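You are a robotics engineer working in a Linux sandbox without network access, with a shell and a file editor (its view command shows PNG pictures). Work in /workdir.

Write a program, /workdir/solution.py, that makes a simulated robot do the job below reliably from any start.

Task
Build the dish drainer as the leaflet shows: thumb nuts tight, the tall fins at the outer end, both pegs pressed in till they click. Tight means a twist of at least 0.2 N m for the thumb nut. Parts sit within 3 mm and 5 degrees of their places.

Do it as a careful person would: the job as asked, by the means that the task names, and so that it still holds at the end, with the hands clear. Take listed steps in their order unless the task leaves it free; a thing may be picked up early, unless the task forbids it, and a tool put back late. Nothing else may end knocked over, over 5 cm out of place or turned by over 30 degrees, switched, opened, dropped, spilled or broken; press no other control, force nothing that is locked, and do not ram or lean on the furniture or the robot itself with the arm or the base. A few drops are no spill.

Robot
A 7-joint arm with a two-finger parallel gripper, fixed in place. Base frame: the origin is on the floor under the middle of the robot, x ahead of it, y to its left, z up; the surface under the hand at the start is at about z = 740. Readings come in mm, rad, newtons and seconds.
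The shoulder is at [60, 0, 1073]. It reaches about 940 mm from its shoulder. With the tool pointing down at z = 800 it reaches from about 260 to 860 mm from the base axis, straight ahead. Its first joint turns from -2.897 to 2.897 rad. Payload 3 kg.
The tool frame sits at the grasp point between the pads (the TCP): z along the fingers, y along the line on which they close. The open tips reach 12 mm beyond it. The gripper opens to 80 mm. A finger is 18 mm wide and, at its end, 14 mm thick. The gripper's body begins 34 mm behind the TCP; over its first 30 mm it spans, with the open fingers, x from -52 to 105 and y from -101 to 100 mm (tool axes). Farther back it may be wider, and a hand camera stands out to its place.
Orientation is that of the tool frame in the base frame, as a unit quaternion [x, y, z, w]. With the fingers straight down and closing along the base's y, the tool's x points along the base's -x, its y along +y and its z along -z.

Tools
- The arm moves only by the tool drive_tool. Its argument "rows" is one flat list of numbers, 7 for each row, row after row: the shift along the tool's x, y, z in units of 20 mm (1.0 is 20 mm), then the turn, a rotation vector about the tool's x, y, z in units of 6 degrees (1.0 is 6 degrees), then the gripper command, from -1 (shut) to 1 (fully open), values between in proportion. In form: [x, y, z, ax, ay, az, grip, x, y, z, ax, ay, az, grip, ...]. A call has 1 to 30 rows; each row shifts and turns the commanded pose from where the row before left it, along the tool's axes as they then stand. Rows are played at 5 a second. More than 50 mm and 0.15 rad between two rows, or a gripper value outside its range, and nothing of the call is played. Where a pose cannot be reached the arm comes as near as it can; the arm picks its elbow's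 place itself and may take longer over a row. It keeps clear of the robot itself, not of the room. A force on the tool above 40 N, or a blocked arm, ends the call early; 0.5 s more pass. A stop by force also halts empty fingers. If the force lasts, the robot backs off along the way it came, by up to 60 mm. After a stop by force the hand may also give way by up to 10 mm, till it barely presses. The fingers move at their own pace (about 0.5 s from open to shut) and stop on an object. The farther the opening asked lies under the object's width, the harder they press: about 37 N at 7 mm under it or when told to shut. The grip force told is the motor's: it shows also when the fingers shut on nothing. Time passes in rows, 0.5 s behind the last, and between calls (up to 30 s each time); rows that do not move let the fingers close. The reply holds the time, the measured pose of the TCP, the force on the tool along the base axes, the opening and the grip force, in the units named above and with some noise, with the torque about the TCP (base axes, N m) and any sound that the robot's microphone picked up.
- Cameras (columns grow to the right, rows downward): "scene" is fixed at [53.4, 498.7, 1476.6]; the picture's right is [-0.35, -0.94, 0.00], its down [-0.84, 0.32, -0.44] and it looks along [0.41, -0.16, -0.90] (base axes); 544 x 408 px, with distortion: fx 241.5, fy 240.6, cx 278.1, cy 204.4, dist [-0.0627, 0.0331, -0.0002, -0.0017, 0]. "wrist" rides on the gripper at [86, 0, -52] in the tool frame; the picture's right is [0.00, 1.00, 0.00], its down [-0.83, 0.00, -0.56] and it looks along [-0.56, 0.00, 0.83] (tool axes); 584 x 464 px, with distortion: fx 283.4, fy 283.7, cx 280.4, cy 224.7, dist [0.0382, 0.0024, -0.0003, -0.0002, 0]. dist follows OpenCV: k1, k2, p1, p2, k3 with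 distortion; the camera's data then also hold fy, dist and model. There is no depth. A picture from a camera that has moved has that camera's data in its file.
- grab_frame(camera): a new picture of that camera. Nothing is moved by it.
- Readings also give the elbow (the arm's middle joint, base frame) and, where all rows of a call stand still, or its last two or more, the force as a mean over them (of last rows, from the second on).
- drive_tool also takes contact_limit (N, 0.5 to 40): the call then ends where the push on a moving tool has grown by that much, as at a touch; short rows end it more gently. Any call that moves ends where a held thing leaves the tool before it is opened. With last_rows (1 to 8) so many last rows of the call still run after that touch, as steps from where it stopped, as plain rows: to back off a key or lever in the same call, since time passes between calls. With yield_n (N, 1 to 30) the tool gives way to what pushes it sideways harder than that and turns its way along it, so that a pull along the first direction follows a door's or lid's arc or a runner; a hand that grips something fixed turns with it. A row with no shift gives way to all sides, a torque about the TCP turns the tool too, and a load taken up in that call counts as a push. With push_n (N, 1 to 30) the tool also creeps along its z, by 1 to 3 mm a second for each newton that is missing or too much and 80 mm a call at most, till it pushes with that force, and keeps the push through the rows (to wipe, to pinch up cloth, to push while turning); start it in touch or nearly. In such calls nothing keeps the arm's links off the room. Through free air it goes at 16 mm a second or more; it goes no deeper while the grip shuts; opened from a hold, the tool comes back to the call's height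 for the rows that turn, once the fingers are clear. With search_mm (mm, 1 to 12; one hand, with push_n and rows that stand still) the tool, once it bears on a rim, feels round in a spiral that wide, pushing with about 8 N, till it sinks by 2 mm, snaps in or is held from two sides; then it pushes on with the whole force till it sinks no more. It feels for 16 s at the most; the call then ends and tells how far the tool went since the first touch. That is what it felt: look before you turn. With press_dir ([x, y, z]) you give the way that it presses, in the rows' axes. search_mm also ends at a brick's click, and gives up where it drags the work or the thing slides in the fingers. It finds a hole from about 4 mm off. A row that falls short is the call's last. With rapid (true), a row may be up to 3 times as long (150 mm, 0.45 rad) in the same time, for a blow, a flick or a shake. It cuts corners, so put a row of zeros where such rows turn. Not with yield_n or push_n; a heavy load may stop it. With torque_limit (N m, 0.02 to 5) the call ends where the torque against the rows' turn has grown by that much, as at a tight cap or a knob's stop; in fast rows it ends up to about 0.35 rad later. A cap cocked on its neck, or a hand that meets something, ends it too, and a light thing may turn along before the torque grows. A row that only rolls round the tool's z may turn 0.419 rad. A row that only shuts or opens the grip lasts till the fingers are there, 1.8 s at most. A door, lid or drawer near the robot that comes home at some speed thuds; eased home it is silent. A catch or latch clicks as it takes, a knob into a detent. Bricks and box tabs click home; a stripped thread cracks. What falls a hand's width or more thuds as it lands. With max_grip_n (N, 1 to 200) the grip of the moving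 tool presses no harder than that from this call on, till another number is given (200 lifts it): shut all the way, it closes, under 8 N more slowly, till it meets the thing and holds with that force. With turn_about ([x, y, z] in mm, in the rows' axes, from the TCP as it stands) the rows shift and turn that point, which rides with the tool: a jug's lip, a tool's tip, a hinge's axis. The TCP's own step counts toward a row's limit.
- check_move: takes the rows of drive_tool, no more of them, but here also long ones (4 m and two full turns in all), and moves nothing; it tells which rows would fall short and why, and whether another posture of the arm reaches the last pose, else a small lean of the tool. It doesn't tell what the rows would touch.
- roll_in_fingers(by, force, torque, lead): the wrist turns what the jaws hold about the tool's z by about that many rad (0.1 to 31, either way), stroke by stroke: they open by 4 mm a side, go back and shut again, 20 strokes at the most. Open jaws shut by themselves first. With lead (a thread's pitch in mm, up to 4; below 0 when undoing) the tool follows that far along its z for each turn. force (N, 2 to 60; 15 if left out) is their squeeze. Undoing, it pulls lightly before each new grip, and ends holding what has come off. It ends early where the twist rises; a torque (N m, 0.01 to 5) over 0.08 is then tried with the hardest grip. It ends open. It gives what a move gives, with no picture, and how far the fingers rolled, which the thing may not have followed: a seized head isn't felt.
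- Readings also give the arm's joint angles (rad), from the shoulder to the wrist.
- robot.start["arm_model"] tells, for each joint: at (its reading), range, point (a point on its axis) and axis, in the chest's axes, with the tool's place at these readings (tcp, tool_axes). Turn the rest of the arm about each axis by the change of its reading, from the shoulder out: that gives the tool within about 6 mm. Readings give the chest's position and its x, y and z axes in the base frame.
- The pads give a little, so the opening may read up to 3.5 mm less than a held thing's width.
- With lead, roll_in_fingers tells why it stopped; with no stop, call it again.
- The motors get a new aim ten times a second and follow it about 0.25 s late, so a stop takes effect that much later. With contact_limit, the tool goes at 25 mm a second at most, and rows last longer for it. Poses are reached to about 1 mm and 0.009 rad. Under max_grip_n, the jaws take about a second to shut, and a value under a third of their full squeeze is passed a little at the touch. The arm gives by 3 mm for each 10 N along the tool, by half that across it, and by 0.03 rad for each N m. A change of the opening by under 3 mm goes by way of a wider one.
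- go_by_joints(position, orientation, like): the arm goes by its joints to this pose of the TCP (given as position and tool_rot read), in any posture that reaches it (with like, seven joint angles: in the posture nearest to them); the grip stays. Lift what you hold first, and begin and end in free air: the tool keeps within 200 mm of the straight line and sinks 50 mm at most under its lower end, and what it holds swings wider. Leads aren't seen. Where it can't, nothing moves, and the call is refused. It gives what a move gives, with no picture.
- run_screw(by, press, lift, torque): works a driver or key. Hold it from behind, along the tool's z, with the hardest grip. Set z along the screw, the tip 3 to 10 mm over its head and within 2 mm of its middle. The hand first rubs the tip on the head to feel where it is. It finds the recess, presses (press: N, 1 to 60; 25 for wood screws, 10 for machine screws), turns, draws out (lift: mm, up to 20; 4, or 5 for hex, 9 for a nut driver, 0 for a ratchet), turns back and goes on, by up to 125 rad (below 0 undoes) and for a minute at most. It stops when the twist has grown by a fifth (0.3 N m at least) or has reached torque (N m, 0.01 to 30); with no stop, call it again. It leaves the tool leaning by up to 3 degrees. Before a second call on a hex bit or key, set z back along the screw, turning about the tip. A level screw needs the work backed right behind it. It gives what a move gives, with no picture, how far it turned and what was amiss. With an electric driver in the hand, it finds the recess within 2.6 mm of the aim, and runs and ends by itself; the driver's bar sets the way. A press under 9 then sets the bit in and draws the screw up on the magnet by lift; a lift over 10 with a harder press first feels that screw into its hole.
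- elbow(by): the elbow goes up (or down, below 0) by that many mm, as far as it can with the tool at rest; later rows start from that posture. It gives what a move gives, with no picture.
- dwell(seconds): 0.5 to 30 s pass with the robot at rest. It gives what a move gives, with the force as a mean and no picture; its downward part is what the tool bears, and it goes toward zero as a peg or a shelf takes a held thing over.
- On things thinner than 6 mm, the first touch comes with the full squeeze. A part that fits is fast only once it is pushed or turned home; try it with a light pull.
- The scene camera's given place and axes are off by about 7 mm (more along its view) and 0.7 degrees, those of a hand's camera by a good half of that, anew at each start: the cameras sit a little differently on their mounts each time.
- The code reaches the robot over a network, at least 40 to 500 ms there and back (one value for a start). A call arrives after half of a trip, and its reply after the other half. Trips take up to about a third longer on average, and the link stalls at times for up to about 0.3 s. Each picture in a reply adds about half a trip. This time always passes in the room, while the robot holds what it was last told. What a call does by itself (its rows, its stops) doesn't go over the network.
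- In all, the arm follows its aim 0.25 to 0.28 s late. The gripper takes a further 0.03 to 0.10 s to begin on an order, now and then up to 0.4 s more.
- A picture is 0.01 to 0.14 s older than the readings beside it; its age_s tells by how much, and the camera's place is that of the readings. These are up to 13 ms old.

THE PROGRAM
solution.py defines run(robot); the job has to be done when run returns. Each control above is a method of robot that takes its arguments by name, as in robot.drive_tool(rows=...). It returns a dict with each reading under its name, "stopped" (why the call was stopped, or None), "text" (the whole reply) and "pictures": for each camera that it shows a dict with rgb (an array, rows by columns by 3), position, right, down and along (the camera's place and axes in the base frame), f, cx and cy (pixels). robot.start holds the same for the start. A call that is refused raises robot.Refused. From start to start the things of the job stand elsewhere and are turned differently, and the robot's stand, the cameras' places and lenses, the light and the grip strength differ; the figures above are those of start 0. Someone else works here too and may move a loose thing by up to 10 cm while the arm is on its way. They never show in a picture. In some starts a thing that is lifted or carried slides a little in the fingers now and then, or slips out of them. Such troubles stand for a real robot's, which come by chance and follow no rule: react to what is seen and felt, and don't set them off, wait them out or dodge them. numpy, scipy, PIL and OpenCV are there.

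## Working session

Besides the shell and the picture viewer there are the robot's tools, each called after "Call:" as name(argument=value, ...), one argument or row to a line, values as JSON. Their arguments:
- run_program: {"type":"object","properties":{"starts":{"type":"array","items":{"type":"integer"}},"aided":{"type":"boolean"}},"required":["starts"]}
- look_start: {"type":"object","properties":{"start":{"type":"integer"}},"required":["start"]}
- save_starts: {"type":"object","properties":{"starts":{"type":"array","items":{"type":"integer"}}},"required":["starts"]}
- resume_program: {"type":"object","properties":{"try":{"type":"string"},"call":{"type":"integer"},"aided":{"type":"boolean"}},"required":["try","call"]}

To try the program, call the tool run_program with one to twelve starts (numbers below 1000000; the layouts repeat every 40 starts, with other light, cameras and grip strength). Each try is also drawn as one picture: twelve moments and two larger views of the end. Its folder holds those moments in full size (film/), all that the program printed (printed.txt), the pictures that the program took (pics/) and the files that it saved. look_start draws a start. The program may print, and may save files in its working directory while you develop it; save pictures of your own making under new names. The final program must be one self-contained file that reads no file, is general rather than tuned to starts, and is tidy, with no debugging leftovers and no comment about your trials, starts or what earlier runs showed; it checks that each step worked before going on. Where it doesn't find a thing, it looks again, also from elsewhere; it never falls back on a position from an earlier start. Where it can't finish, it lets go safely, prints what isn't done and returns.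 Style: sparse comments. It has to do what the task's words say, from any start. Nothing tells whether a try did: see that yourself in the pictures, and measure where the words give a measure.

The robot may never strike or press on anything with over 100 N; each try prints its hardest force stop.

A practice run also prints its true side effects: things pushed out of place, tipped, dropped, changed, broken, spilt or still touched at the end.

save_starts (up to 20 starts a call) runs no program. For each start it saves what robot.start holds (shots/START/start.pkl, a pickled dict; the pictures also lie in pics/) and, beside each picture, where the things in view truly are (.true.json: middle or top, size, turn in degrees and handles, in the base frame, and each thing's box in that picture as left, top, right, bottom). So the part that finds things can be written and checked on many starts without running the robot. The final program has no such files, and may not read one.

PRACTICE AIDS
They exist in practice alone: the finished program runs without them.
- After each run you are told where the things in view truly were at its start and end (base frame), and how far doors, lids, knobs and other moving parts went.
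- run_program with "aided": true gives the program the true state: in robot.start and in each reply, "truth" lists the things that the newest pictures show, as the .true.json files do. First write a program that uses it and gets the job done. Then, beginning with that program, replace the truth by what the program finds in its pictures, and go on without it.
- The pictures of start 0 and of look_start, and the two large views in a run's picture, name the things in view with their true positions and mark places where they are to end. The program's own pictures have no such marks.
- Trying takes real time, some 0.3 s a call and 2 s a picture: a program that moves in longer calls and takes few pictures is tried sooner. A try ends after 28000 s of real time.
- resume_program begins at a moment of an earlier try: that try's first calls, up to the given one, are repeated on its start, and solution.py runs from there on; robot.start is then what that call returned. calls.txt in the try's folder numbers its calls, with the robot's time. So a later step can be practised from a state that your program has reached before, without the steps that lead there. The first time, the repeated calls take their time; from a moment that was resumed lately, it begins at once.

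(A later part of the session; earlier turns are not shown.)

```bash
cd /workdir; cat src/e_find.py src/e_later.py
```

```text
LIKE = 0.4


def hallmark(kind, rest):
    """The shape by which a part is first spotted from above."""
    if kind == 'peg' and rest[2, 2] > 0.9:
        shape = Shape('teal')
        shape.prism(ring(0, 0, 8, 10), 0, 116)
        shape.circle(0, 0, 116, 8.4, 16)
    elif kind == 'rack':
        shape = Shape('wood')
        shape.block(-110, 110, -68, 68, 0, 8)
        for x, side, height in itertools.product(RACK_SLOTS, (-5, 5), FIN_HEIGHTS.values()):
            shape.line((x + side, -25, height + 7), (x + side, 25, height + 7))
    else:
        shape = SHAPES[kind]
    return shape


def plan_of(shape, rest):
    """Layers of level edges with their normals, and points inside and just outside the outline."""
    eye = carry(inv(rest), 5000 * UP)
    points, tangents = shape.edges(eye)
    seen = ~shape.hides(points + 1.5 * eye / norm(eye), eye, 0.6)
    points, tangents = carry(rest, points), tangents @ rest[:3, :3].T
    seen &= abs(tangents[:, 2]) < 0.25
    layers, total = [], seen.sum()
    while seen.any():
        layer = seen & (points[:, 2] > points[seen, 2].max() - 5)
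        if layer.sum() > 0.2 * total:
            layers.append((points[layer, 2].mean(), points[layer, :2], tangents[layer, 1::-1] * (-1, 1)))
        seen &= ~layer
    flat = carry(rest, shape.skin)[:, :2]
    hull = cv2.convexHull(flat.astype(np.float32))
    spans = [spaced(low - 9, high + 9, 2.5) for low, high in zip(flat.min(0), flat.max(0))]
    grid = np.array(list(itertools.product(*spans)))
    depth = np.array([cv2.pointPolygonTest(hull, tuple(point), True) for point in grid])
    return layers, grid[(depth > 1) & (depth < 25)], grid[(depth < -3) & (depth > -9)]


def level_map(scene, views, grid, height, colour, blur):
    """Edges and colour on a level plane, averaged over the views."""
    points = np.dstack([grid, np.full(grid.shape[:2], height)])
    total, weight = np.zeros((*grid.shape[:2], 3), np.float32), np.full(grid.shape[:2], 0.4)
    for view in views:
        local = carry(inv(view.tool @ scene.mount), points).astype(np.float32)
        pixels = view.pixels(local).astype(np.float32)
        rgb = cv2.remap(view.rgb, pixels, None, cv2.INTER_LINEAR, borderMode=cv2.BORDER_REPLICATE)
        free = cv2.remap(view.free(scene.mount), pixels, None, cv2.INTER_NEAREST)
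        free *= (local[..., 2] > 20) * np.minimum(1, 450 / norm(local, axis=2)) ** 2
        total += np.dstack([edge_field(rgb, blur, 6.0), scene.shade(rgb, colour)]) * free[..., None]
        weight += free
    return (total / weight[..., None]).astype(np.float32)


def likely_places(scene, views, kind, rest, centre, reach):
    """Poses within reach of the centre at which such a part may lie, the likeliest first."""
    shape = hallmark(kind, rest)
    layers, inside, outside = plan_of(shape, rest)
    radius = norm(outside, axis=1).max()
    cell = max(2.5, radius / 45)
    half, size = int(radius / cell) + 2, int(reach / cell)
    steps = cell * np.arange(-size - half, size + half + 1)
    grid = np.dstack(np.meshgrid(centre[0] + steps, centre[1] + steps))
    maps = [level_map(scene, views, grid, scene.table + z, shape.colour, 0.8) for z, _, _ in layers]
    count = sum(len(points) for _, points, _ in layers)
    best, turns = np.full((2 * size + 1,) * 2, -9.0), np.zeros((2 * size + 1,) * 2)
    upright_round = kind in ROUND and abs(rest[2, 2]) > 0.9
    even = np.allclose(inside.mean(0), 0, atol=2) and kind not in ('slab', 'stand')
    for yaw in [0] if upright_round else np.arange(0, 180 if even else 360, min(10, 100 * cell / radius)):
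        turn = frame(yaw=yaw)[:2, :2].T

        def cells(points):
            return tuple(np.round(points @ turn / cell + half).astype(int).T[::-1])

        merit = 0
        for (_, points, normals), image in zip(layers, maps):
            kernel = np.zeros((2 * half + 1, 2 * half + 1, 3), np.float32)
            np.add.at(kernel[..., :2], cells(points), 2 * doubled(normals @ turn) / count)
            if image is maps[-1] and shape.colour != 'grey':
                np.add.at(kernel[..., 2], cells(inside), 1 / len(inside))
                np.add.at(kernel[..., 2], cells(outside), -0.8 / len(outside))
            merit = merit + cv2.matchTemplate(image, kernel, cv2.TM_CCORR)
        turns[merit > best] = yaw
        best = np.maximum(best, merit)
    while best.max() > 0.12:
        row, column = map(int, np.unravel_index(best.argmax(), best.shape))
        yield frame(*grid[row + half, column + half], scene.table, turns[row, column]) @ rest, best.max()
        cv2.circle(best, (column, row), int(14 / cell) + 1, -9.0, -1)


def spot(scene, views, kind, rest, centre, reach):
    """Adds missing parts of a kind that lie within reach of the centre to the scene."""
    def keep(likeness, part, enough):
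        if scene.lacks(kind) and likeness > enough and not scene.overlaps(part):
            scene.parts.append(part)
            note('  found', kind, part.middle, '%.2f' % likeness)  #dbg
            return True
        return False

    doubtful = []
    for pose, _ in itertools.islice(likely_places(scene, views, kind, rest, centre, reach), 40):
        part = Part(kind, pose)
        if not scene.overlaps(part):
            likeness = scene.settle(part, views)
            if not keep(likeness, part, 0.7):
                doubtful.append((likeness, part))
        if not scene.lacks(kind) or len(doubtful) == 5:
            break
    for likeness, part in sorted(doubtful, key=lambda pair: -pair[0]):
        keep(likeness, part, LIKE)


def spot_slab(scene, views):
    """Finds the slab roughly; it is checked in one picture, as the camera is not calibrated yet."""
    best, most = None, LIKE
    places = likely_places(scene, views, 'slab', resting('slab'), (350, 200), 700)
    for (pose, _), yaw in itertools.product(itertools.islice(places, 2), (0, 180)):
        slab = Part('slab', pose @ frame(yaw=yaw))
        view = scene.best_views(slab, views, 1)
        scene.search(slab, view, slab.pose, (12, 12, 9, 0, 0, 2), 7)
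        scene.fit(slab, view, slab.pose, (10, 10, 10, 0.7, 0.7, 3), (5, 4, 3, 2))
        likeness = scene.likeness(slab, view)
        if likeness > most:
            best, most = Part('slab', frame(*slab.pose[:2, 3], pose[2, 3], heading(slab.pose[:3, 0]))), likeness
    return best


def calibrate(scene, slab, views):
    """Measures the slab together with how the camera really sits on its mount."""
    start, trials = slab.pose, []
    for depth in (0, -7, 7):
        slab.pose, scene.mount = start, CAMERA_MOUNT @ frame(z=depth)
        for reaches, height in (((12, 10, 8, 6, 4), 0.1), ((6, 4, 3, 2, 2), 5)):
            scene.fit(slab, views, slab.pose, (10, 10, height, 0.01, 0.01, 5), reaches, calibrate=True)
        trials.append((scene.likeness(slab, views), slab.pose, scene.mount))
    likeness, slab.pose, scene.mount = max(trials, key=lambda trial: trial[0])
    scene.table = slab.pose[2, 3] - SLAB_THICKNESS
    return likeness


def spot_leaflet(scene, views, slab):
    """Finds the leaflet, which leans back somewhere beyond the slab."""
    out = slab.pose[:3, 1] * np.sign(slab.pose[:2, 1] @ slab.pose[:2, 3])
    base = frame(*slab.middle[:2], scene.table, heading(out))
    poses = np.array([base @ frame(x, y, 0, yaw) for x, y, yaw in itertools.product(
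        range(84, 270, 8), range(-240, 241, 12), range(-24, 25, 3))])
    merit = np.zeros(len(poses))
    for margin in (-7, 7):
        edge = 211 + margin
        points = carry(LEAFLET, [(0, y, -margin) for y in spaced(-200, 200, 50)]
                       + [(0, y, z) for y in (-edge, edge) for z in spaced(10, 200, 40)])
        points = points @ poses[:, :3, :3].transpose(0, 2, 1) + poses[:, None, :3, 3]
        for view in views:
            local = carry(inv(view.tool @ scene.mount), points)
            free = view.free(scene.mount) * (scene.shade(view.rgb, 'pale') - 0.5)
            merit -= margin * (sample(free, view.pixels(local)) * (local[..., 2] > 20)).sum(1)
    leaflet = Part('leaflet', poses[merit.argmax()])
    scene.settle(leaflet, views, 10)
    return leaflet


def spot_fins(scene, views, centre, reach):
    """Finds the rack, and tells the fins in its slots by their height."""
    for pose, _ in itertools.islice(likely_places(scene, views, 'rack', np.eye(4), centre, reach), 4):
        rack = Part('rack', pose)
        if scene.overlaps(rack):
            continue
        close = scene.best_views(rack, views, 6)
        fins = [Part('short fin', pose @ frame(x, 0, 8)) for x in RACK_SLOTS]
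        scene.parts += [rack] + fins
        for span in (8, 2):
            seen = []
            for fin, x in zip(fins, RACK_SLOTS):
                trials = []
                for kind in FIN_HEIGHTS:
                    fin.kind, fin.shape, fin.pose = kind, SHAPES[kind], rack.pose @ frame(x, 0, 8)
                    trials.append((scene.settle(fin, close, span, span / 4), kind, fin.pose))
                likeness, fin.kind, fin.pose = max(trials, key=lambda trial: trial[0])
                fin.shape = SHAPES[fin.kind]
                if likeness > 0.55:
                    seen.append((fin, untwist(inv(rack.pose) @ fin.pose @ frame(-x, 0, -8))))
            if seen:
                rack.pose = rack.pose @ twist(np.median([offset for _, offset in seen], axis=0))
        del scene.parts[-7:]
        note('  rack', rack.middle, [fin.kind[0] for fin, _ in seen])  #dbg
        if seen or scene.settle(rack, close) > 0.7:
            scene.parts += [rack] + [fin for fin, _ in seen]
            return


def is_gone(scene, part, views):
    """Whether the pictures show the part's place well, and the part is not there."""
    views = scene.best_views(part, views, 2)
    if max(scene.in_sight(part.skin[::3], view, part).mean() for view in views) < 0.15:
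        return False
    pose = part.pose
    gone = scene.likeness(part, views) < 0.45 and scene.settle(part, views, 4, 2) < 0.4
    part.pose = pose
    return gone


def take_stock(scene, views, centre, reach):
    """Looks for the parts that are missing from the scene."""
    if scene.lacks('rack'):
        spot_fins(scene, views, centre, reach)
    if scene.lacks('stand'):
        spot(scene, views, 'stand', resting('stand'), centre, reach)
    for stand, (kind, lift) in itertools.product(scene.of('stand'), (('divider', 18), ('peg', 6))):
        if scene.lacks(kind):
            spot(scene, views, kind, resting(kind, lift=lift), stand.middle, 90)
    for kind in ('holder', 'rail', 'nut'):
        if scene.lacks(kind):
            spot(scene, views, kind, resting(kind), centre, reach)




class Clues:
    """The edges and the colour in some pictures that the known parts do not account for."""

    def __init__(self, scene, views, colour):
        self.views, self.cameras, self.maps = views, [], []
        for view in views:
            camera = inv(view.tool @ scene.mount)
            free = view.free(scene.mount)
            edges, fresh = free.copy(), np.ones_like(free)
            for part in scene.parts:
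                for pixel in scene.outline(part, view)[1]:
                    cv2.circle(edges, tuple(map(round, pixel)), 3, 0, -1)
                skin = carry(camera, part.skin)
                skin = skin[view.covers(skin)]
                if len(skin) and (part.shape.colour == colour or part.kind == 'leaflet'):
                    cv2.fillConvexPoly(fresh, cv2.convexHull(view.pixels(skin).astype(np.int32)), 0.7)
            shade = (scene.shade(view.rgb, colour) * fresh - 0.5) * free
            self.maps.append(np.dstack([view.field * edges[..., None], shade]).astype(np.float32))
            self.cameras.append(camera.astype(np.float32))

    def match(self, poses, marks, blur):
        """How well the marks of a part (points, and directions for those on edges) fit in each pose."""
        points, tangents = (np.float32(array).T for array in marks)
        on_edge, merit = tangents.any(0), np.zeros(len(poses))
        for view, camera, image in zip(self.views, self.cameras, self.maps):
            image = cv2.GaussianBlur(image, (0, 0), blur) * np.float32([np.hypot(blur, 1.8) / 2] * 2 + [1])
            for first in range(0, len(poses), 2000):
                local = camera @ np.float32(poses[first:first + 2000])
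                at, way = local[:, :3, :3] @ points + local[:, :3, 3:], local[:, :3, :3] @ tangents
                found = sample(image, view.pixels(at.transpose(0, 2, 1)))
                dx, dy = (way[:, i] - at[:, i] * way[:, 2] / np.maximum(at[:, 2], 1) for i in (0, 1))
                edge = (found[..., 0] * (dy * dy - dx * dx) - found[..., 1] * 2 * dx * dy) / (dx * dx + dy * dy + 0.1)
                merit[first:first + 2000] += (np.minimum(edge[:, on_edge], 0.8).mean(1)
                                              + 0.5 * found[:, ~on_edge, 2].mean(1))
        return merit / len(self.views)


def marks_of(shape, rest, random):
    """Some edge points with their directions, and some surface points, that show from above."""
    eye = carry(inv(rest), 5000 * UP)
    marks = []
    for (points, tangents), count in ((shape.edges(eye), 44), ((shape.skin, 0 * shape.skin), 14)):
        seen = ~shape.hides(points + 1.5 * unit(eye), eye, -0.3) & (abs(tangents @ rest[2, :3]) < 0.9)
        marks.append(random.permutation(np.c_[points, tangents][seen])[:count])
    points, tangents = np.hsplit(np.vstack(marks), 2)
    return points, tangents


def twists(sixes):
    poses = np.tile(np.eye(4), (len(sixes), 1, 1))
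    poses[:, :3, :3] = Rotation.from_rotvec(sixes[:, 3:], degrees=True).as_matrix()
    poses[:, :3, 3] = sixes[:, :3]
    return poses


def scatter(scene, shape, rest, centre, reach, random):
    """Random poses around the centre in which a part lies on the table or on other things."""
    count = int(np.clip(3 * reach ** 2, 12000, 120000))
    lean = random.normal(0, 18, (count, 2)) * (random.random((count, 1)) < 0.6)
    place = centre[:2] + random.uniform(-reach, reach, (count, 2))
    poses = (twists(np.c_[place, np.zeros((count, 3)), random.uniform(0, 360, count)])
             @ twists(np.c_[np.zeros((count, 3)), lean, np.zeros(count)]) @ rest)
    ground = np.full((400, 400), scene.table)

    def cells(points):
        return tuple(np.moveaxis(((points[..., :2] - centre[:2]) / 5 + 200).astype(int).clip(0, 399), -1, 0))

    for part in scene.parts:
        np.maximum.at(ground, cells(part.skin), part.skin[:, 2])
    points = random.permutation(shape.skin)[:40] @ poses[:, :3, :3].transpose(0, 2, 1) + poses[:, None, :3, 3]
    lifts = np.sort(ground[cells(points)] - points[..., 2], axis=1)
    poses[:, 2, 3] += lifts[np.arange(count), random.choice([-1, -1, -3, -10], count)].clip(
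        scene.table - points[..., 2].min(1))
    return poses


def unlike(poses, merit, shape, count):
    """The best poses, at most one of each bunch of similar ones."""
    order = np.argsort(-merit)[:50 * count]
    middles = poses[order, :3, :3] @ shape.middle + poses[order, :3, 3]
    keys = np.c_[middles[:, :2] / 16, 1.4 * poses[order, :3, 2]].round()
    return poses[order[np.sort(np.unique(keys, axis=0, return_index=True)[1])[:count]]]


def climb(clues, poses, shape, marks, random):
    """Improves each pose by ever smaller random changes; returns the poses and their merits."""
    middle = frame(*shape.middle)
    levers = [norm(np.cross(marks[0] - middle[:3, 3], axis), axis=1).mean() for axis in np.eye(3)]
    scale = np.r_[1, 1, 1, np.minimum(np.degrees(1 / np.array(levers)), 3)]
    for size in np.geomspace(5, 0.7, 16):
        changes = random.normal(0, size, (len(poses), 28, 6)) * (random.random((len(poses), 28, 6)) < 0.5)
        changes[:, 0] = 0
        moves = middle @ twists(changes.reshape(-1, 6) * scale) @ inv(middle)
        trials = np.repeat(poses, 28, axis=0) @ moves
        merit = clues.match(trials, marks, size).reshape(-1, 28)
        poses = trials[28 * np.arange(len(poses)) + merit.argmax(1)]
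    return poses, merit.max(1)


def straighten(scene, part):
    """Levels a part that all but lies flat, and turns a round one so that its y axis is level."""
    axis = part.pose[:3, 2]
    if part.kind in ROUND:
        level = unit(cross(UP, axis + 1e-6))
        part.pose = rigid(np.c_[cross(level, axis), level, axis], part.pose[:3, 3])
    up = part.pose[2, :3] * (abs(part.pose[2, :3]) == abs(part.pose[2, :3]).max())
    up = part.pose[:3, :3] @ unit(up)
    pivot = frame(*part.middle)
    pose = pivot @ twist(np.r_[0, 0, 0, unit(cross(up, UP)) * angle(up, UP)]) @ inv(pivot) @ part.pose
    skin = carry(pose, part.shape.skin)
    if norm(skin - part.skin, axis=1).max() < 1.8:
        height = skin[:, 2].min() - scene.table
        part.pose = shifted(pose, -height * (height < 2.5) * UP)


def spot_fallen(scene, views, kind, centre, reach):
    """The best match for a part that may lie anyhow, and how well it is seen."""
    shape, random = SHAPES[kind], np.random.default_rng(len(views) + reach)
    clues = Clues(scene, views, shape.colour)
    best, most = (None, 0.0), 0.0
    for pitch, roll in RESTS[kind]:
        if min(pitch, roll) < 0:
            continue
        rest = resting(kind, pitch, roll)
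        marks = marks_of(shape, rest, random)
        poses = scatter(scene, shape, rest, centre, reach, random)
        poses = unlike(poses, clues.match(poses, marks, 5.0), shape, 100)
        for pose in unlike(*climb(clues, poses, shape, marks, random), shape, 5):
            part = Part(kind, pose)
            scene.fit(part, views, frame(*part.middle), (4, 4, 4, 6, 6, 6), (5, 4, 3, 2, 2))
            if part.skin[:, 2].min() < scene.table - 4 or scene.overlaps(part):
                continue
            if kind == 'holder' and scene.is_reversed(part, views):
                part.pose = part.pose @ frame(z=82, roll=180)
            likeness = scene.likeness(part, views)
            merit = likeness * (0.3 + clues.match(part.pose[None], marks, 1.5)[0])
            note('   guess', kind, pitch, roll, part.middle.round(), part.pose[2, :3].round(2) * 10, '%.2f %.2f' % (likeness, merit)) if 'V' in globals() else 0  #dbg
            if merit > most:
                best, most = (part, likeness), merit
    if best[0]:
        straighten(scene, best[0])
        note('  fallen', kind, best[0].middle.round(), 'up', best[0].pose[2, :3].round(2) * 10, '%.2f %.2f' % (best[1], most))  #dbg
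    return best
```

```bash
cd /workdir; cat src/f_arm.py src/g_plan.py
```

```text
WRIST_RANGE = (-100.0, 175.0)


def to_polar(tool):
    """Azimuth, radius, height, turn of the wrist, and the tool's lean on two axes."""
    out = tool[:3, 3] - SHOULDER
    axes = (frame(yaw=-heading(out)) @ tool @ HAND_DOWN)[:3, :3]
    lean = np.cross(UP, axes[:, 2])
    lean *= angle(UP, axes[:, 2]) / max(norm(lean), 1e-9)
    turn = heading(Rotation.from_rotvec(-lean, degrees=True).apply(axes[:, 0]))
    return np.array([heading(out), norm(out[:2]), tool[2, 3], (turn + 135) % 360 - 135, *lean[:2]])


def from_polar(azimuth, radius, height, turn, side=0.0, inward=0.0):
    return (frame(*SHOULDER[:2], yaw=azimuth) @ twist([radius, 0, height, side, inward, 0])
            @ frame(yaw=turn) @ HAND_DOWN)


def posture(tool):
    """Where the elbow and the two wrist joints are for this pose; None if it is out of reach."""
    fingers = tool[:3, 2]
    hub = tool[:3, 3] - 207 * fingers - SHOULDER
    left = unit(cross(UP, hub))
    out = unit(cross(fingers, left))
    for _ in range(3):
        wrist = hub - 88 * out
        span, left = np.clip(norm(wrist), 200, 718), unit(cross(UP, wrist))
        along = (326.6 ** 2 - 392.8 ** 2 + span ** 2) / (2 * span)
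        elbow = unit(wrist) * along + cross(unit(wrist), left) * np.sqrt(326.6 ** 2 - along ** 2)
        forearm = unit(wrist - elbow + 0.215 * cross(left, wrist - elbow))
        hinge = cross(forearm, fingers)
        hinge = hinge * (1 if hinge @ left > -0.25 * norm(hinge) else -1) + 0.1 * left
        out = unit(cross(fingers, hinge))
    bend = np.degrees(np.arctan2(forearm @ out, forearm @ fingers))
    turn = np.degrees(np.arctan2(-tool[:3, 0] @ cross(out, fingers), -tool[:3, 0] @ out))
    if not (225 < norm(wrist) < 711 and -25 < bend < 165
            and WRIST_RANGE[0] <= (turn + 135) % 360 - 135 <= WRIST_RANGE[1]):
        return None
    return SHOULDER + elbow, SHOULDER + wrist, SHOULDER + hub


class Arm:
    """Moves the tool through poses given in the frame in which the pictures are measured."""

    def __init__(self, robot):
        self.robot, self.heard = robot, ''
        self.read(robot.start)
        self.see(robot.start)
        self.aim, self.doubt, self.opening = self.pose, 1.0, self.width

    def read(self, reply):
        self.reading = rigid(Rotation.from_quat(reply['tool_rot']).as_matrix(), reply['position'])
        self.force, self.torque = np.array(reply['force']), np.array(reply['torque'])
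        self.width, self.stopped = reply['grip_width'], reply.get('stopped')
        self.heard += str(reply.get('heard') or '')

    def see(self, reply):
        view = View(reply['pictures']['wrist'], self.width)
        self.bias = view.tool[:3, 3] - self.reading[:3, 3]
        return view

    def look(self):
        return self.see(self.robot.grab_frame(camera='wrist'))

    @property
    def pose(self):
        return shifted(self.reading, self.bias)

    def play(self, rows, **options):
        grip = float(np.clip(self.opening / 40 - 1, -1, 1))
        for first in range(0, len(rows), 30):
            flat = [float(value) for row in rows[first:first + 30] for value in (*row, grip)]
            self.read(self.robot.drive_tool(rows=flat, **options))
            if self.stopped and "row's line" in self.stopped:
                self.aim = shifted(self.aim, UP * (self.pose[2, 3] - self.aim[2, 3]))
                return False
            if self.stopped or 'push_n' in options:
                self.aim = self.pose
                return not self.stopped
        # Each stop scatters a little, so the commanded pose is estimated from several of them.
        steps = 20 * norm(np.array(rows)[:, :3], axis=1)
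        self.doubt += (0.003 * steps.sum()) ** 2 + 0.02
        if steps.any() and norm(self.force) < 2.5:
            gain = self.doubt / (self.doubt + 0.36 + (0.035 * steps.max()) ** 2)
            error = np.clip(untwist(inv(self.aim) @ self.pose), -4, 4)
            self.aim = self.aim @ twist(error * np.repeat([gain, 0.15], 3))
            self.doubt *= 1 - gain
        return True

    def go(self, *poses, step=45.0, turn=8.0, still=0, **options):
        """Goes through the poses in straight lines; False if the move was stopped."""
        rows = []
        for pose in poses:
            way = untwist(inv(self.aim) @ pose)
            count = int(max(1, np.ceil(norm(way[:3]) / step), np.ceil(norm(way[3:]) / turn)))
            for i in range(count):
                shift = Rotation.from_rotvec(-way[3:] * i / count, degrees=True).apply(way[:3])
                rows.append(np.r_[shift / 20, way[3:] / 6] / count)
            self.aim = pose
        return self.play(rows + [np.zeros(6)] * still, **options)

    def rise(self, by, **options):
        return self.go(shifted(self.aim, by * UP), **options)

    def roll(self, by, step, sink=0.0, **options):
        count = int(np.ceil(abs(by) / step)) or 1
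        self.aim = self.aim @ frame(z=sink, yaw=by)
        row = np.array([0, 0, sink / 20, 0, 0, by / 6]) / count
        return self.play([row] * count, **options)

    def jaws(self, opening, squeeze=200):
        self.opening = opening
        self.play([np.zeros(6)], max_grip_n=squeeze)


def looking_at(point, bearing, slant, distance):
    """The pose of the tool from which the camera sees the point, clear of the fingers."""
    tool = frame(yaw=bearing, pitch=34 - slant) @ HAND_DOWN
    camera = tool @ CAMERA_MOUNT
    return shifted(tool, point - distance * (camera[:3, 2] - 0.15 * camera[:3, 1]) - camera[:3, 3])




HEADROOM = 140.0


def gap(points, boxes):
    """The least distance between the points and the boxes; negative if a point is inside."""
    low, high = boxes.min((0, 1)) - 30, boxes.max((0, 1)) + 30
    for axis in (2, 0, 1):
        points = points[(points[:, axis] > low[axis]) & (points[:, axis] < high[axis])]
    out = abs(points[:, None] - boxes.mean(1)) - (boxes[:, 1] - boxes[:, 0]) / 2
    return (norm(np.maximum(out, 0), axis=2) + np.minimum(out.max(2), 0)).min(initial=30.0)


def lowest(pose, boxes):
    return pose[2, 3] + (boxes * pose[2, :3]).min(1).sum(1).min()


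def finger_boxes(opening):
    return np.array([[(-9, side * opening / 2, -36), (9, side * (opening / 2 + 14), 12)] for side in (1, -1)])


def finger_gap(points, opening):
    sideways = abs(points[:, 1]) + FLARE * np.clip(points[:, 2] + 6, -25, 0)
    return gap(np.c_[points[:, 0], sideways, points[:, 2]], finger_boxes(opening)[:1])


def standoff(scene, tool):
    """The pose from which the tool comes in along its own axis."""
    return tool @ frame(z=-np.clip(scene.table + HEADROOM - tool[2, 3], 64, 125))


class Room:
    """The free space around the known parts, leaving out the one that is handled."""

    def __init__(self, scene, without=None):
        self.scene, self.table, self.without = scene, scene.table, without
        self.cloud = np.vstack([np.zeros((0, 3))]
                               + [part.skin for part in scene.parts if part is not without])
        self.cloud = self.cloud[self.cloud[:, 2] > scene.table + 2]
        self.tall = cKDTree(self.cloud[self.cloud[:, 2] > scene.table + 60])
        self.cells = {}

    def around(self, tool):
        middle = tool[:3, 3] - 90 * tool[:3, 2]
        cell = tuple(np.round(middle / 40))
        if cell not in self.cells:
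            self.cells[cell] = self.cloud[norm(self.cloud - 40 * np.array(cell), axis=1) < 230]
        return self.cells[cell]

    def gaps(self, tool, opening, load=None):
        """The room left to the fingers and the load, and to the rest of the hand and the arm."""
        near = lowest(tool, finger_boxes(opening)) - self.table + 2
        far = lowest(tool, BODY_BOXES) - self.table
        joints = posture(tool) if min(near, far) > 0 else None
        if joints is None:
            return -99.0, -99.0
        points = carry(inv(tool), self.around(tool))
        near = min(near, finger_gap(points, opening))
        if load is not None:
            pose, box = tool @ load[0], np.array([[load[1].low, load[1].high]])
            near = min(near, gap(carry(inv(pose), self.cloud), box), lowest(pose, box) - self.table)
        elbow, wrist, hub = joints
        links = np.array([hub, wrist, 0.8 * wrist + 0.2 * elbow, 0.6 * wrist + 0.4 * elbow])
        arm = min(self.tall.query(links, distance_upper_bound=110)[0].min(), links[:, 2].min() - self.table)
        return near, min(far, gap(points, BODY_BOXES), arm - 70)

    def crowding(self, tool, opening):
        """A cost for the lack of room on the way in to this pose, and for an awkward wrist."""
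        cost = 0.0
        for pose in (tool, standoff(self.scene, tool), tool @ frame(z=-40), tool @ frame(z=-16)):
            fingers, body = self.gaps(pose, opening)
            if fingers < 0.3 or body < 3:
                return np.inf
            cost = max(cost, 6 * ramp(fingers, 5, 0) ** 2 + 6 * ramp(body, 22, 0) ** 2)
        return cost + abs(to_polar(tool)[3] - 20) / 400 + angle(tool[:3, 2], -UP) / 25

    def route(self, start, goal, opening, load=None):
        """Poses that swing round the robot, as low as the things on the way allow."""
        a, b = to_polar(start), to_polar(goal)
        level = max(a[2], b[2], self.table + (HEADROOM + 12 if load is None else 0))
        stride, swing = (42, 7.5) if load is None else (26, 6)
        best, most = None, -np.inf
        for extra, radius in sorted(itertools.product(range(0, 351, 25), (900, 680, 560, 440)),
                                    key=lambda way: way[0] - way[1] / 4):
            stops = [a, a.copy(), b.copy(), b]
            for stop in stops[1:3]:
                stop[1:3] = min(stop[1], radius), level + extra
            poses = []
            for p, q in zip(stops, stops[1:]):
                length = norm((q - p)[:3] * (np.radians(max(p[1], q[1])), 1, 1))
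                turn = norm((q - p)[3:] + (q - p)[0] * np.eye(3)[0])
                count = int(np.ceil(max(length / stride, turn / swing)))
                poses += [from_polar(*(p + (q - p) * (i + 1) / count)) for i in range(count)]
            spare = np.inf
            for pose in poses:
                near = min(norm(pose[:3, 3] - end[:3, 3]) for end in (start, goal))
                spare = min(spare, min(self.gaps(pose, opening, load)) - min(20, 2 + near / 4))
                if spare <= most:
                    break
            if spare >= 0:
                return poses or [goal]
            if spare > most:
                best, most = poses, spare
        return best if most > -15 else None

    def sweep(self, tool):
        """A range through which the upright hand may turn here, as wide as there is room for."""
        turns = np.arange(-90.0, 171.0, 5.0)
        room = np.array([self.gaps(from_polar(*to_polar(tool)[:3], turn), 34)[1] for turn in turns])
        for margin, enough in ((18, 120), (14, 90), (10, 55), (7, 35), (4, 15)):
            ends = np.flatnonzero(np.diff(np.r_[False, room > margin, False])).reshape(-1, 2)
            low, high = max(turns[ends - (0, 1)], key=np.ptp, default=(0, 0))
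            if high - low >= enough:
                spare = max(0, high - low - 180) / 2
                return low + spare, high - spare
        raise Failed('there is no room to turn a nut')


class Grip:
    """A way to hold a part. The tool may come in askew: the closing fingers then turn the part."""

    def __init__(self, pose, approach, width, opening, cost):
        self.pose, self.approach = pose, approach
        self.width, self.opening, self.cost = width, opening, cost


def pinches(kind):
    """Each spot to grip by: the part's rest, the place, heading and width, and the ways to come in.

    A way is the play of the fingers, and the angles by which they lean and are turned.
    """
    def leaning(play, slant):
        return [(play, slant, 0), (play, -slant, 0)]

    square, flat = [(14, 0, 0), (6, 0, 0)], resting(kind, 90)
    plate = leaning(8, 6) + leaning(22, 18) + leaning(30, 33)
    if kind == 'rail':
        return [(resting(kind, 0, roll), (x, 0, 0), 0, 22 if roll == 90 else 20, square + leaning(16, 20))
                for roll in (0, 90, 180) for x in (0, 27, -27, 54, -54, 84, -84)]
    if kind == 'nut':
        return [(resting(kind, pitch), (x, 0, 0), 0, 24.5, square) for pitch in (0, 90, 180) for x in (0, 5, -5)]
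    if kind in FIN_HEIGHTS:
        height = FIN_HEIGHTS[kind]
        return [(frame(), (0, y, height - 3 * (height > 80) - y * y / 270), 90, 10, [(8, 0, 0), (3.5, 0, 0)] + plate)
                for y in (0, 25, -25)] + [(flat, (0.5 - height / 2, 0, 0), 0, 68.4, [(7.6, 0, 0)])]
    if kind == 'holder':
        wall = [(16, 0, 0), (24, 0, 26), (24, 0, -26)] + leaning(24, 15)
        return ([(resting(kind, pitch), (x, 0, z), 0, 58, [(18, 0, 0), (8, 0, 0)])
                 for pitch, z in ((0, 70), (90, 88), (180, 70)) for x in (0, 25, -25)]
                + [(frame(), (48.5, y, 74), 90, 3, wall) for y in (0, 8, -8)]
                + [(resting(kind, 0, 90), (x, -37, 28), 90, 3, wall[:1]) for x in (48.5, -48.5)])
    if kind == 'divider':
        return [(frame(), (0, 0, 94), 90, 5, square + plate), (flat, (43, 0, 0), 0, 50, square)]
    return [(frame(), (0, 0, 112), 0, 16.8, square + leaning(20, 20)),
            (flat, (50, 0, 0), 0, 16.8, square), (flat, (30, 0, 0), 0, 15, square)]


@functools.lru_cache(None)
def grips(kind):
    skin, found = SHAPES[kind].skin, []
    for (rest, (x, y, z), yaw, width, ways), back, pitch in itertools.product(
            pinches(kind), (0, 180), (0, 12, -12, 24, -24, 36, -36, 48, -48)):
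        ground = 3.0 if np.ptp(skin @ rest[2, :3]) > 12 else 1.2
        tips = 12 * np.cos(np.radians(pitch)) + 9 * np.sin(np.radians(abs(pitch)))
        spot, tool = inv(rest) @ frame(x, y, max(z, ground + tips), yaw + back), frame(pitch=pitch) @ HAND_DOWN
        if gap(carry(inv(spot @ tool), skin), BODY_BOXES) < 4:
            continue
        for rank, (play, slant, turn) in enumerate(ways):
            approach = spot @ frame(yaw=turn) @ tool @ frame(roll=slant)
            cost = abs(pitch) / 9 + np.hypot(x, y) / 20 + abs(slant + turn) / 4 + 1.5 * (rank > 0)
            if finger_gap(carry(inv(approach), skin), width + play) > 0.3:
                found.append(Grip(spot @ tool, approach, width, width + play, cost))
    return found


class Stop:
    """A pose, on another part or in the room, in which a held part may be let go."""

    def __init__(self, base, pose, engage=0.0, cost=0.0, rest=None):
        self.base, self.pose, self.engage, self.cost = base, pose, engage, cost
        self.rest = pose if rest is None else rest
        self.final = base is not None and base.kind == 'slab'

    def place(self, pose):
        return pose if self.base is None else self.base.pose @ pose


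def seat_stops(slab, kind, seat):
    """Ways to reach a seat, by the lean of the part and the height at which sliding in ends."""
    ways = {'nut': [(0, 5.7)], 'peg': [(0, 5.4)], 'divider': [(0, 0), (0, 10)],
            'short fin': [(0, 0), (3, 0.5), (5, 1.5), (7, 3), (9, 4), (11, 4)]}.get(kind, [(0, 0)])
    return [Stop(slab, seat @ frame(z=16 + height, pitch=lean) @ frame(z=-16) @ twin,
                 ENGAGE[kind] - height, rank, seat)
            for rank, (lean, height) in enumerate(ways) for twin in twins(kind)]


def rim_stops(holder, kind):
    """A fin that is held by its foot can be stood up across the holder's rim."""
    return [Stop(holder, frame(x, 0, 82) @ twin) for x in (-34, 34) for twin in twins(kind)]


def free_patches(room):
    """A few roomy points on the table, within easy reach."""
    grid = np.array([from_polar(azimuth, radius, 0, 0)[:2, 3]
                     for azimuth in range(-60, 121, 2) for radius in range(320, 700, 15)])
    inside = np.array([cv2.pointPolygonTest(room.scene.border, tuple(point), True) for point in grid])
    space, headroom = (cKDTree(cloud[:, :2]).query(grid)[0] for cloud in (room.cloud, room.tall.data))
    merit = np.minimum(space, 60) + 0.3 * np.minimum(headroom, 220) + np.minimum(inside, 50)
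    merit[(inside < 10) | (space < 25)] = 0
    for _ in range(5):
        if merit.max() > 0:
            best = grid[merit.argmax()]
            merit[norm(grid - best, axis=1) < 100] = 0
            yield best


def relay_stops(room, kind):
    """Where a part can be set down to be taken with another grip."""
    scene, stops = room.scene, []
    for stand, twin in itertools.product(scene.of('stand'), twins(kind)):
        if kind == 'peg':
            stops += [Stop(stand, frame(x, 0, 6) @ twin, 12) for x in STAND_HOLES]
        elif kind == 'divider':
            stops.append(Stop(stand, frame(STAND_SLOT, 0, 18) @ twin, 18))
    for holder in scene.loose('holder'):
        if kind in FIN_HEIGHTS and holder.pose[2, 2] > 0.999:
            stops += rim_stops(holder, kind)
    for patch, (pitch, roll) in itertools.product(free_patches(room), RESTS[kind]):
        if kind in ('peg', 'divider') and not pitch:
            continue
        # A nut is too low to be turned a full quarter in one grip, and is left to tip the rest.
        for yaw, short in itertools.product(range(0, 360, 30), (0, 17, -17) if kind == 'nut' else (0,)):
            place = frame(*patch, scene.table, yaw)
            stops.append(Stop(None, place @ resting(kind, pitch + short, roll), 0, abs(short) / 4,
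                              place @ resting(kind, pitch, roll) if short else None))
    free, others = [], {}
    for stop in stops:
        if stop.base not in others:
            others[stop.base] = cKDTree(np.vstack(
                [part.skin for part in scene.parts if part not in (stop.base, room.without)]))
        skin = carry(stop.place(stop.pose), SHAPES[kind].skin[::5])
        if others[stop.base].query(skin, distance_upper_bound=9)[0].min() > 9:
            free.append(stop)
    return free


class Planner:
    """Chooses the grips, and the relays between them, that bring a part to one of its last stops."""

    def __init__(self, scene, part, last_stops):
        self.room, self.kind, self.known = Room(scene, part), part.kind, {}
        self.last_stops = sorted(last_stops, key=lambda stop: stop.cost)
        self.grips = sorted(grips(part.kind), key=lambda grip: grip.cost)

    def remember(self, key, compute):
            self.known[key] = compute()

    def crowding(self, tool, opening):
        if tool[2, 2] > 0.01 or abs(tool[2, 1]) > 0.6:
            return np.inf
        key = (*np.round(tool[:3].ravel(), 2) + 0.0, opening)
        return self.remember(key, lambda: self.room.crowding(tool, opening))

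    def best_grip(self, pose, relays):
        """The least cost of going on from a pose with so many relays, the grip, and the pose to grip."""
        best, poses = (np.inf, None, None), [pose @ twin for twin in twins(self.kind)]
        for grip in self.grips:
            if grip.cost + 14 * relays >= best[0]:
                break
            if self.known.get((grip, relays)) == np.inf:
                continue
            for twin in poses:
                cost = grip.cost + self.crowding(twin @ grip.approach, grip.opening)
                if cost + 14 * relays < best[0]:
                    cost += self.remember((grip, relays), lambda: self.best_stop(grip.pose, grip, relays)[0])
                    best = min(best, (cost, grip, twin), key=lambda way: way[0])
        return best

    def onward(self, relays):
        """The relay stops from which the part can go on, the least costly first."""
        stops = self.remember('stops', lambda: relay_stops(self.room, self.kind))
        costs = [stop.cost + self.remember((stop.place(stop.rest).tobytes(), relays), lambda: self.best_grip(
            stop.place(stop.rest), relays)[0]) for stop in stops]
        return sorted((way for way in zip(costs, stops) if way[0] < np.inf), key=lambda way: way[0])

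    def best_stop(self, hold, grip, relays):
        """The least cost of going on with the part in the hand, and where to take it."""
        if relays:
            ways = self.remember(relays, lambda: self.onward(relays - 1))
        else:
            ways = [(stop.cost, stop) for stop in self.last_stops]
        best = np.inf, None
        for cost, stop in ways:
            if cost + 3 * relays >= best[0]:
                break
            cost += self.crowding(stop.place(stop.pose) @ hold, release(self.kind, grip, stop))
            best = min(best, (cost, stop), key=lambda way: way[0])
        return best


def release(kind, grip, stop):
    """How far the fingers open at a stop."""
    return min(grip.opening, grip.width + (3.5 if kind in FIN_HEIGHTS and stop.final else 9))
```

```bash
cd /workdir; sed -n 1,290p src/h_job.py
```

```text
STEPS = ([('rail', frame(RAIL_MIDDLE, y)) for y in RAIL_SIDES]
         + [('nut', frame(x, y, RAIL_HEIGHT)) for x, y in STUDS]
         + [('tall fin', frame(RAIL_MIDDLE + x, 0, 1.5)) for x in NOTCHES[:3]]
         + [('short fin', frame(RAIL_MIDDLE + x, 0, 1.5)) for x in NOTCHES[3:]]
         + [('holder', frame(*FRAME)), ('divider', frame(*FRAME, 3.3))]
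         + [('peg', frame(x, y, -12)) for x, y in SOCKETS])
THREAD_PITCH = 1.0
SNUG, FIRM, TIGHT = 0.1, 0.36, 0.24
TAPS = [0.6 * np.sqrt(i) * np.array([np.cos(2.4 * i), np.sin(2.4 * i), 0]) for i in range(1, 13)]


class Scout:
    """Travelling and looking: keeps the scene up to date."""

    def __init__(self, robot):
        self.arm, self.scene = Arm(robot), Scene()
        self.slab = self.held = self.grip = self.in_hand = None
        self.last_seen = {}

    def travel(self, goal):
        arm, load = self.arm, self.held and (self.in_hand, self.held.shape)
        poses = Room(self.scene, self.held).route(arm.aim, goal, max(arm.opening, arm.width), load)
        if poses is None:
            raise Setback('there is no free way')
        arrived = arm.go(*poses, step=49, turn=8.5, still=1)
        self.check_hold()
        if not arrived or norm((arm.pose - goal)[:3, 3]) > 12:
            note('  travel', arm.stopped, (arm.pose - goal)[:3, 3])  #dbg
            arm.aim = arm.pose
            arm.rise(30, step=15, contact_limit=15)
            raise Setback('the arm was stopped on its way')

    def check_hold(self):
        arm = self.arm
        if self.held and (arm.width < 0.3 * self.grip.width or 'left the tool' in (arm.stopped or '')):
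            part, self.held = self.held, None
            note('  LOST', arm.pose[:3, 3], arm.stopped, arm.heard)  #dbg
            part.pose = arm.pose @ self.in_hand
            self.forget(part)
            arm.aim = arm.pose
            arm.rise(max(20, self.scene.table + HEADROOM + 12 - arm.pose[2, 3]), step=20)
            raise Setback(f'the {part.kind} slipped out of the fingers')

    def forget(self, part):
        self.scene.parts.remove(part)
        self.last_seen[part.kind] = np.r_[part.middle[:2], self.scene.table + 20]

    def look(self):
        view = self.arm.look()
        if self.held:
            self.held.pose = view.tool @ self.in_hand
        return view

    def look_from(self, poses, count=9):
        views, room = [], Room(self.scene, self.held)
        if not self.held:
            self.arm.opening = 80
        for pose in poses:
            if len(views) < count and min(room.gaps(pose, 80)) > 20:
                with contextlib.suppress(Setback):
                    self.travel(pose)
                    views.append(self.look())
        return views

    def look_over(self, point, distance=310):
        ways = ((-55, 30), (0, 12), (55, 30), (0, 48), (25, 52), (-25, 52), (110, 30))
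        return self.look_from([looking_at(point, heading(point - SHOULDER) + turn, slant, distance + further)
                               for further in (0, 70) for turn, slant in ways], 3)

    def survey(self):
        scene, views = self.scene, []
        bearings = sorted(range(-45, 100, 28), reverse=bool(to_polar(self.arm.aim)[0] > 25))
        for radius, lean in ((440, 10), (520, -5), (380, 0)):
            views += self.look_from([from_polar(b, radius, 1090, 0, 0, lean) for b in bearings])
            scene.balance(views)
            self.slab = spot_slab(scene, views)
            if self.slab:
                break
            bearings.reverse()
        else:
            raise Failed('the slab was not found')
        scene.parts = [self.slab]
        leaflet = spot_leaflet(scene, views, self.slab)
        scene.parts.append(leaflet)
        top = self.slab.pose[:3, 3]
        for ways in (((-70, 29, 280), (0, 6, 270), (0, 52, 270), (70, 29, 280)),
                     ((100, 25, 320), (35, 45, 300), (-35, 15, 300), (-100, 25, 320))):
            views += self.look_from([looking_at(top, heading(top - SHOULDER) + turn, *way)
                                     for turn, *way in ways])
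            if calibrate(scene, self.slab, views) > 0.75:
                break
        else:
            raise Failed('the slab could not be measured')
        scene.settle(leaflet, views)
        note('mount', untwist(inv(CAMERA_MOUNT) @ scene.mount), 'table', scene.table, len(views))  #dbg
        take_stock(scene, views, top, 620)
        self.find_all()
        scene.border = cv2.convexHull(np.float32(np.vstack([part.skin[:, :2] for part in scene.parts])))

    def forget_what_is_gone(self, views):
        """Drops the loose things that are no longer in their places; tells if there were any."""
        scene = self.scene
        gone = [part for part in scene.parts if part.kind in ENGAGE and part.seat is None
                and part is not self.held and is_gone(scene, part, views)]
        for tray in scene.of('rack') + scene.of('stand'):
            load = [part for part in scene.parts if part.kind in ENGAGE and part.seat is None
                    and (abs(carry(inv(tray.pose), part.middle)) < tray.shape.high)[:2].all()]
            if set(load) & set(gone):
                gone = list(dict.fromkeys(gone + load + [tray]))
        for part in gone:
            note('  GONE', part.kind, part.middle)  #dbg
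            self.forget(part)
        return bool(gone)

    def find_fallen(self, kind, views, place):
        """Searches the pictures for a part that may lie anyhow, and makes sure from close by."""
        scene = self.scene
        guess, likeness = spot_fallen(scene, views, kind, place, 190)
        if likeness < 0.3:
            return False
        scene.parts.append(guess)
        close = self.look_over(guess.middle, 190 + 0.3 * norm(guess.shape.high - guess.shape.low))
        scene.parts.remove(guess)
        part, likeness = spot_fallen(scene, close or views, kind, guess.middle, 40)
        if likeness > LIKE:
            part.stray = True
            scene.parts.append(part)
        return likeness > LIKE

    def find_all(self):
        """Looks from ever more places until all things are accounted for."""
        scene, middle = self.scene, to_polar(self.slab.pose)[0]
        places = [from_polar(middle + turn, radius, scene.table, 0)[:3, 3] for radius, turn in
                  ((700, 25), (700, 0), (720, -25), (680, -45), (400, -40), (350, 0), (400, 40), (650, 50))]
        for kind in filter(scene.lacks, STOCK):
            last = [self.last_seen[kind]] if kind in self.last_seen else []
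            nearest = sorted(places, key=lambda place: norm(place - last[0])) if last else places
            for place in last + nearest + last:
                views = self.look_over(place)
                if not views:
                    continue
                self.forget_what_is_gone(views)
                if last and kind in ENGAGE:
                    while scene.lacks(kind) and self.find_fallen(kind, views, place):
                        pass
                else:
                    take_stock(scene, views, place, 280)
                if not scene.lacks(kind):
                    break
            else:
                raise Failed(f'a {kind} was not found')

    def measure(self, base, view):
        """Corrects the pose of the slab, or of another part on which something is set down."""
        scene, before = self.scene, base.pose
        scene.fit(base, [view], before, np.array([0.4, 0.4, 0.02, 0.01, 0.01, 0.15]) * (1 if base is self.slab else 5))
        share, count = scene.support(base, [view])
        note('  ' + base.kind, untwist(inv(before) @ base.pose).round(1)[[0, 1, 5]], '%.2f %d' % (share, count))  #dbg
        if base is self.slab:
            if share < 0.6 and count > 30:
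                self.relocate_slab()
            self.follow_slab()
        elif share < 0.25 and count > 30:
            self.forget(base)
            raise Setback(f'the {base.kind} has been moved')

    def follow_slab(self):
        for part in self.scene.parts:
            if part.seat is not None:
                part.pose = self.slab.pose @ part.seat

    def relocate_slab(self):
        scene, slab = self.scene, self.slab
        views = self.look_over(slab.middle + 30 * UP, 380)
        others, scene.parts = scene.parts, []
        rough = spot_slab(scene, views)
        scene.parts = others
        trials = []
        for pose in [slab.pose] + ([rough.pose] if rough else []):
            for span, turn in ((12, 4), (2, 1)):
                slab.pose = pose
                self.follow_slab()
                likeness, pose = scene.settle(slab, views, span, turn), slab.pose
            trials.append((likeness, pose))
        likeness, slab.pose = max(trials, key=lambda trial: trial[0])
        self.follow_slab()
        note('  WARN slab relocated', slab.middle, '%.2f' % likeness)  #dbg
        if likeness < 0.55:
            raise Failed('the slab was lost')
        raise Setback('the slab has moved')


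class Hand(Scout):
    """Picking parts up and setting them down."""

    def aim_at(self, part, grip):
        """Measures the part afresh, and returns the pose of the tool for the grip."""
        view = self.look()
        before = part.pose  #dbg
        if self.forget_what_is_gone([view]):
            self.arm.go(standoff(self.scene, part.pose @ grip.approach), step=15)
            raise Setback('something has been moved')
        likeness = self.scene.settle(part, [view], 4, 2)
        note('  seen %.2f' % likeness, untwist(inv(before) @ part.pose).round(1))  #dbg
        return part.pose @ grip.approach

    def pick(self, part, grip):
        arm, tool = self.arm, part.pose @ grip.approach
        note('pick', part.kind, part.middle, 'w', grip.width, 'at', grip.pose[:3, 3].round(), 'tool', to_polar(tool)[3:].round(), 'cost %.0f' % grip.cost)  #dbg
        arm.opening = max(grip.opening, 56)
        self.travel(standoff(self.scene, tool))
        tool = self.aim_at(part, grip)
        arm.opening = grip.opening
        if arm.go(tool @ frame(z=-36), step=5, still=1, contact_limit=8):
            tool = self.aim_at(part, grip)
            arm.go(tool @ frame(z=-32), tool, step=4, contact_limit=6)
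        arrived = norm((arm.pose - tool)[:3, 3]) < 3
        if arrived:
            arm.jaws(0)
        note('  width', arm.width, arm.force, untwist(inv(tool) @ arm.pose).round(1), arm.stopped)  #dbg
        if arrived and abs(arm.width - grip.width + 0.5) < 2.4 and arm.width > 1:
            offset = untwist(inv(arm.pose) @ tool) * (1, 0, 1, 0, 1, 0)
            self.held, self.grip, self.in_hand = part, grip, twist(offset) @ inv(grip.pose)
            free = arm.rise(28, step=7, **({'contact_limit': 12} if part.stray else {}))
            self.check_hold()
            if free:
                arm.rise(30, step=15)
                return self.check_hold()
            arm.go(tool, step=4, contact_limit=12)
        self.let_go(grip.opening)
        self.forget(part)
        grip.cost += 3
        raise Setback(f'the {part.kind} could not be picked up')

    def let_go(self, opening):
        arm = self.arm
        arm.jaws(opening)
        self.held = None
        arm.go(arm.aim @ frame(z=-24), step=6)
        arm.go(arm.aim @ frame(z=-40), step=20, still=2)

    def measure_held(self, view):
        """Corrects the part's pose in the fingers, where it may have slid."""
        part, scene = self.held, self.scene
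        trials = []
        for spans, spread, penalty in ((np.zeros(6), (0.4, 0.15, 0.4, 0.2, 0.6, 0.2), 0),
                                       ((10, 0, 12, 0, 14, 0), (2, 0.15, 2, 0.2, 3, 0.2), 0.1)):
            part.pose = view.tool @ self.in_hand
            scene.search(part, [view], view.tool, spans, 21)
            scene.fit(part, [view], view.tool, spread, (4, 3, 2, 2))
            trials.append((scene.support(part, [view])[0] - penalty, part.pose))
            note('  in hand %.2f' % (trials[-1][0] + penalty), untwist(inv(view.tool) @ part.pose @ inv(self.in_hand)).round(1))  #dbg
        _, part.pose = max(trials, key=lambda trial: trial[0])
        self.in_hand = inv(view.tool) @ part.pose

    def tool_for(self, stop, height=0.0):
        return shifted(stop.place(stop.pose) @ inv(self.in_hand), height * UP)

    def height_over(self, stop):
        return self.arm.pose[2, 3] - self.tool_for(stop)[2, 3]

    def is_down(self, stop):
        self.check_hold()
        note('  down', (self.arm.pose - self.tool_for(stop))[:3, 3].round(1), self.arm.force, (self.arm.stopped or '')[8:40])  #dbg
        return self.height_over(stop) < (2.0 if 0 < stop.engage < 8 else 3.5)

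    def lower(self, stop):
        self.arm.rise(-self.height_over(stop) - 2.5, step=2 if stop.engage > 8 else 1.2, contact_limit=5)
        return self.is_down(stop)

    def tap_around(self, stop, scale):
        """Tries places around the aim; dragging a long part over the rim would turn it in the fingers."""
        error = self.height_over(stop) - stop.engage
        if self.held.kind == 'peg' and abs(error) > 1.8:
            # The picture fixes the tip but for its distance, which the touch now tells.
            ray = self.arm.pose[:3, :3] @ (self.in_hand - self.scene.mount)[:3, 3]
            self.in_hand = shifted(self.in_hand, -error / ray[2] * ray @ self.arm.pose[:3, :3])
            note('  WARN tip', error)  #dbg
        for offset in TAPS:
            self.arm.rise(4, step=4)
            self.arm.go(shifted(self.tool_for(stop, self.height_over(stop)), scale * offset))
            if self.lower(stop):
                return True
        return False

    def feel_around(self, stop):
        down = [float(value) for value in -self.arm.aim[2, :3]]
        self.arm.play([np.zeros(6)] * 5, push_n=8, search_mm=3, press_dir=down)
```

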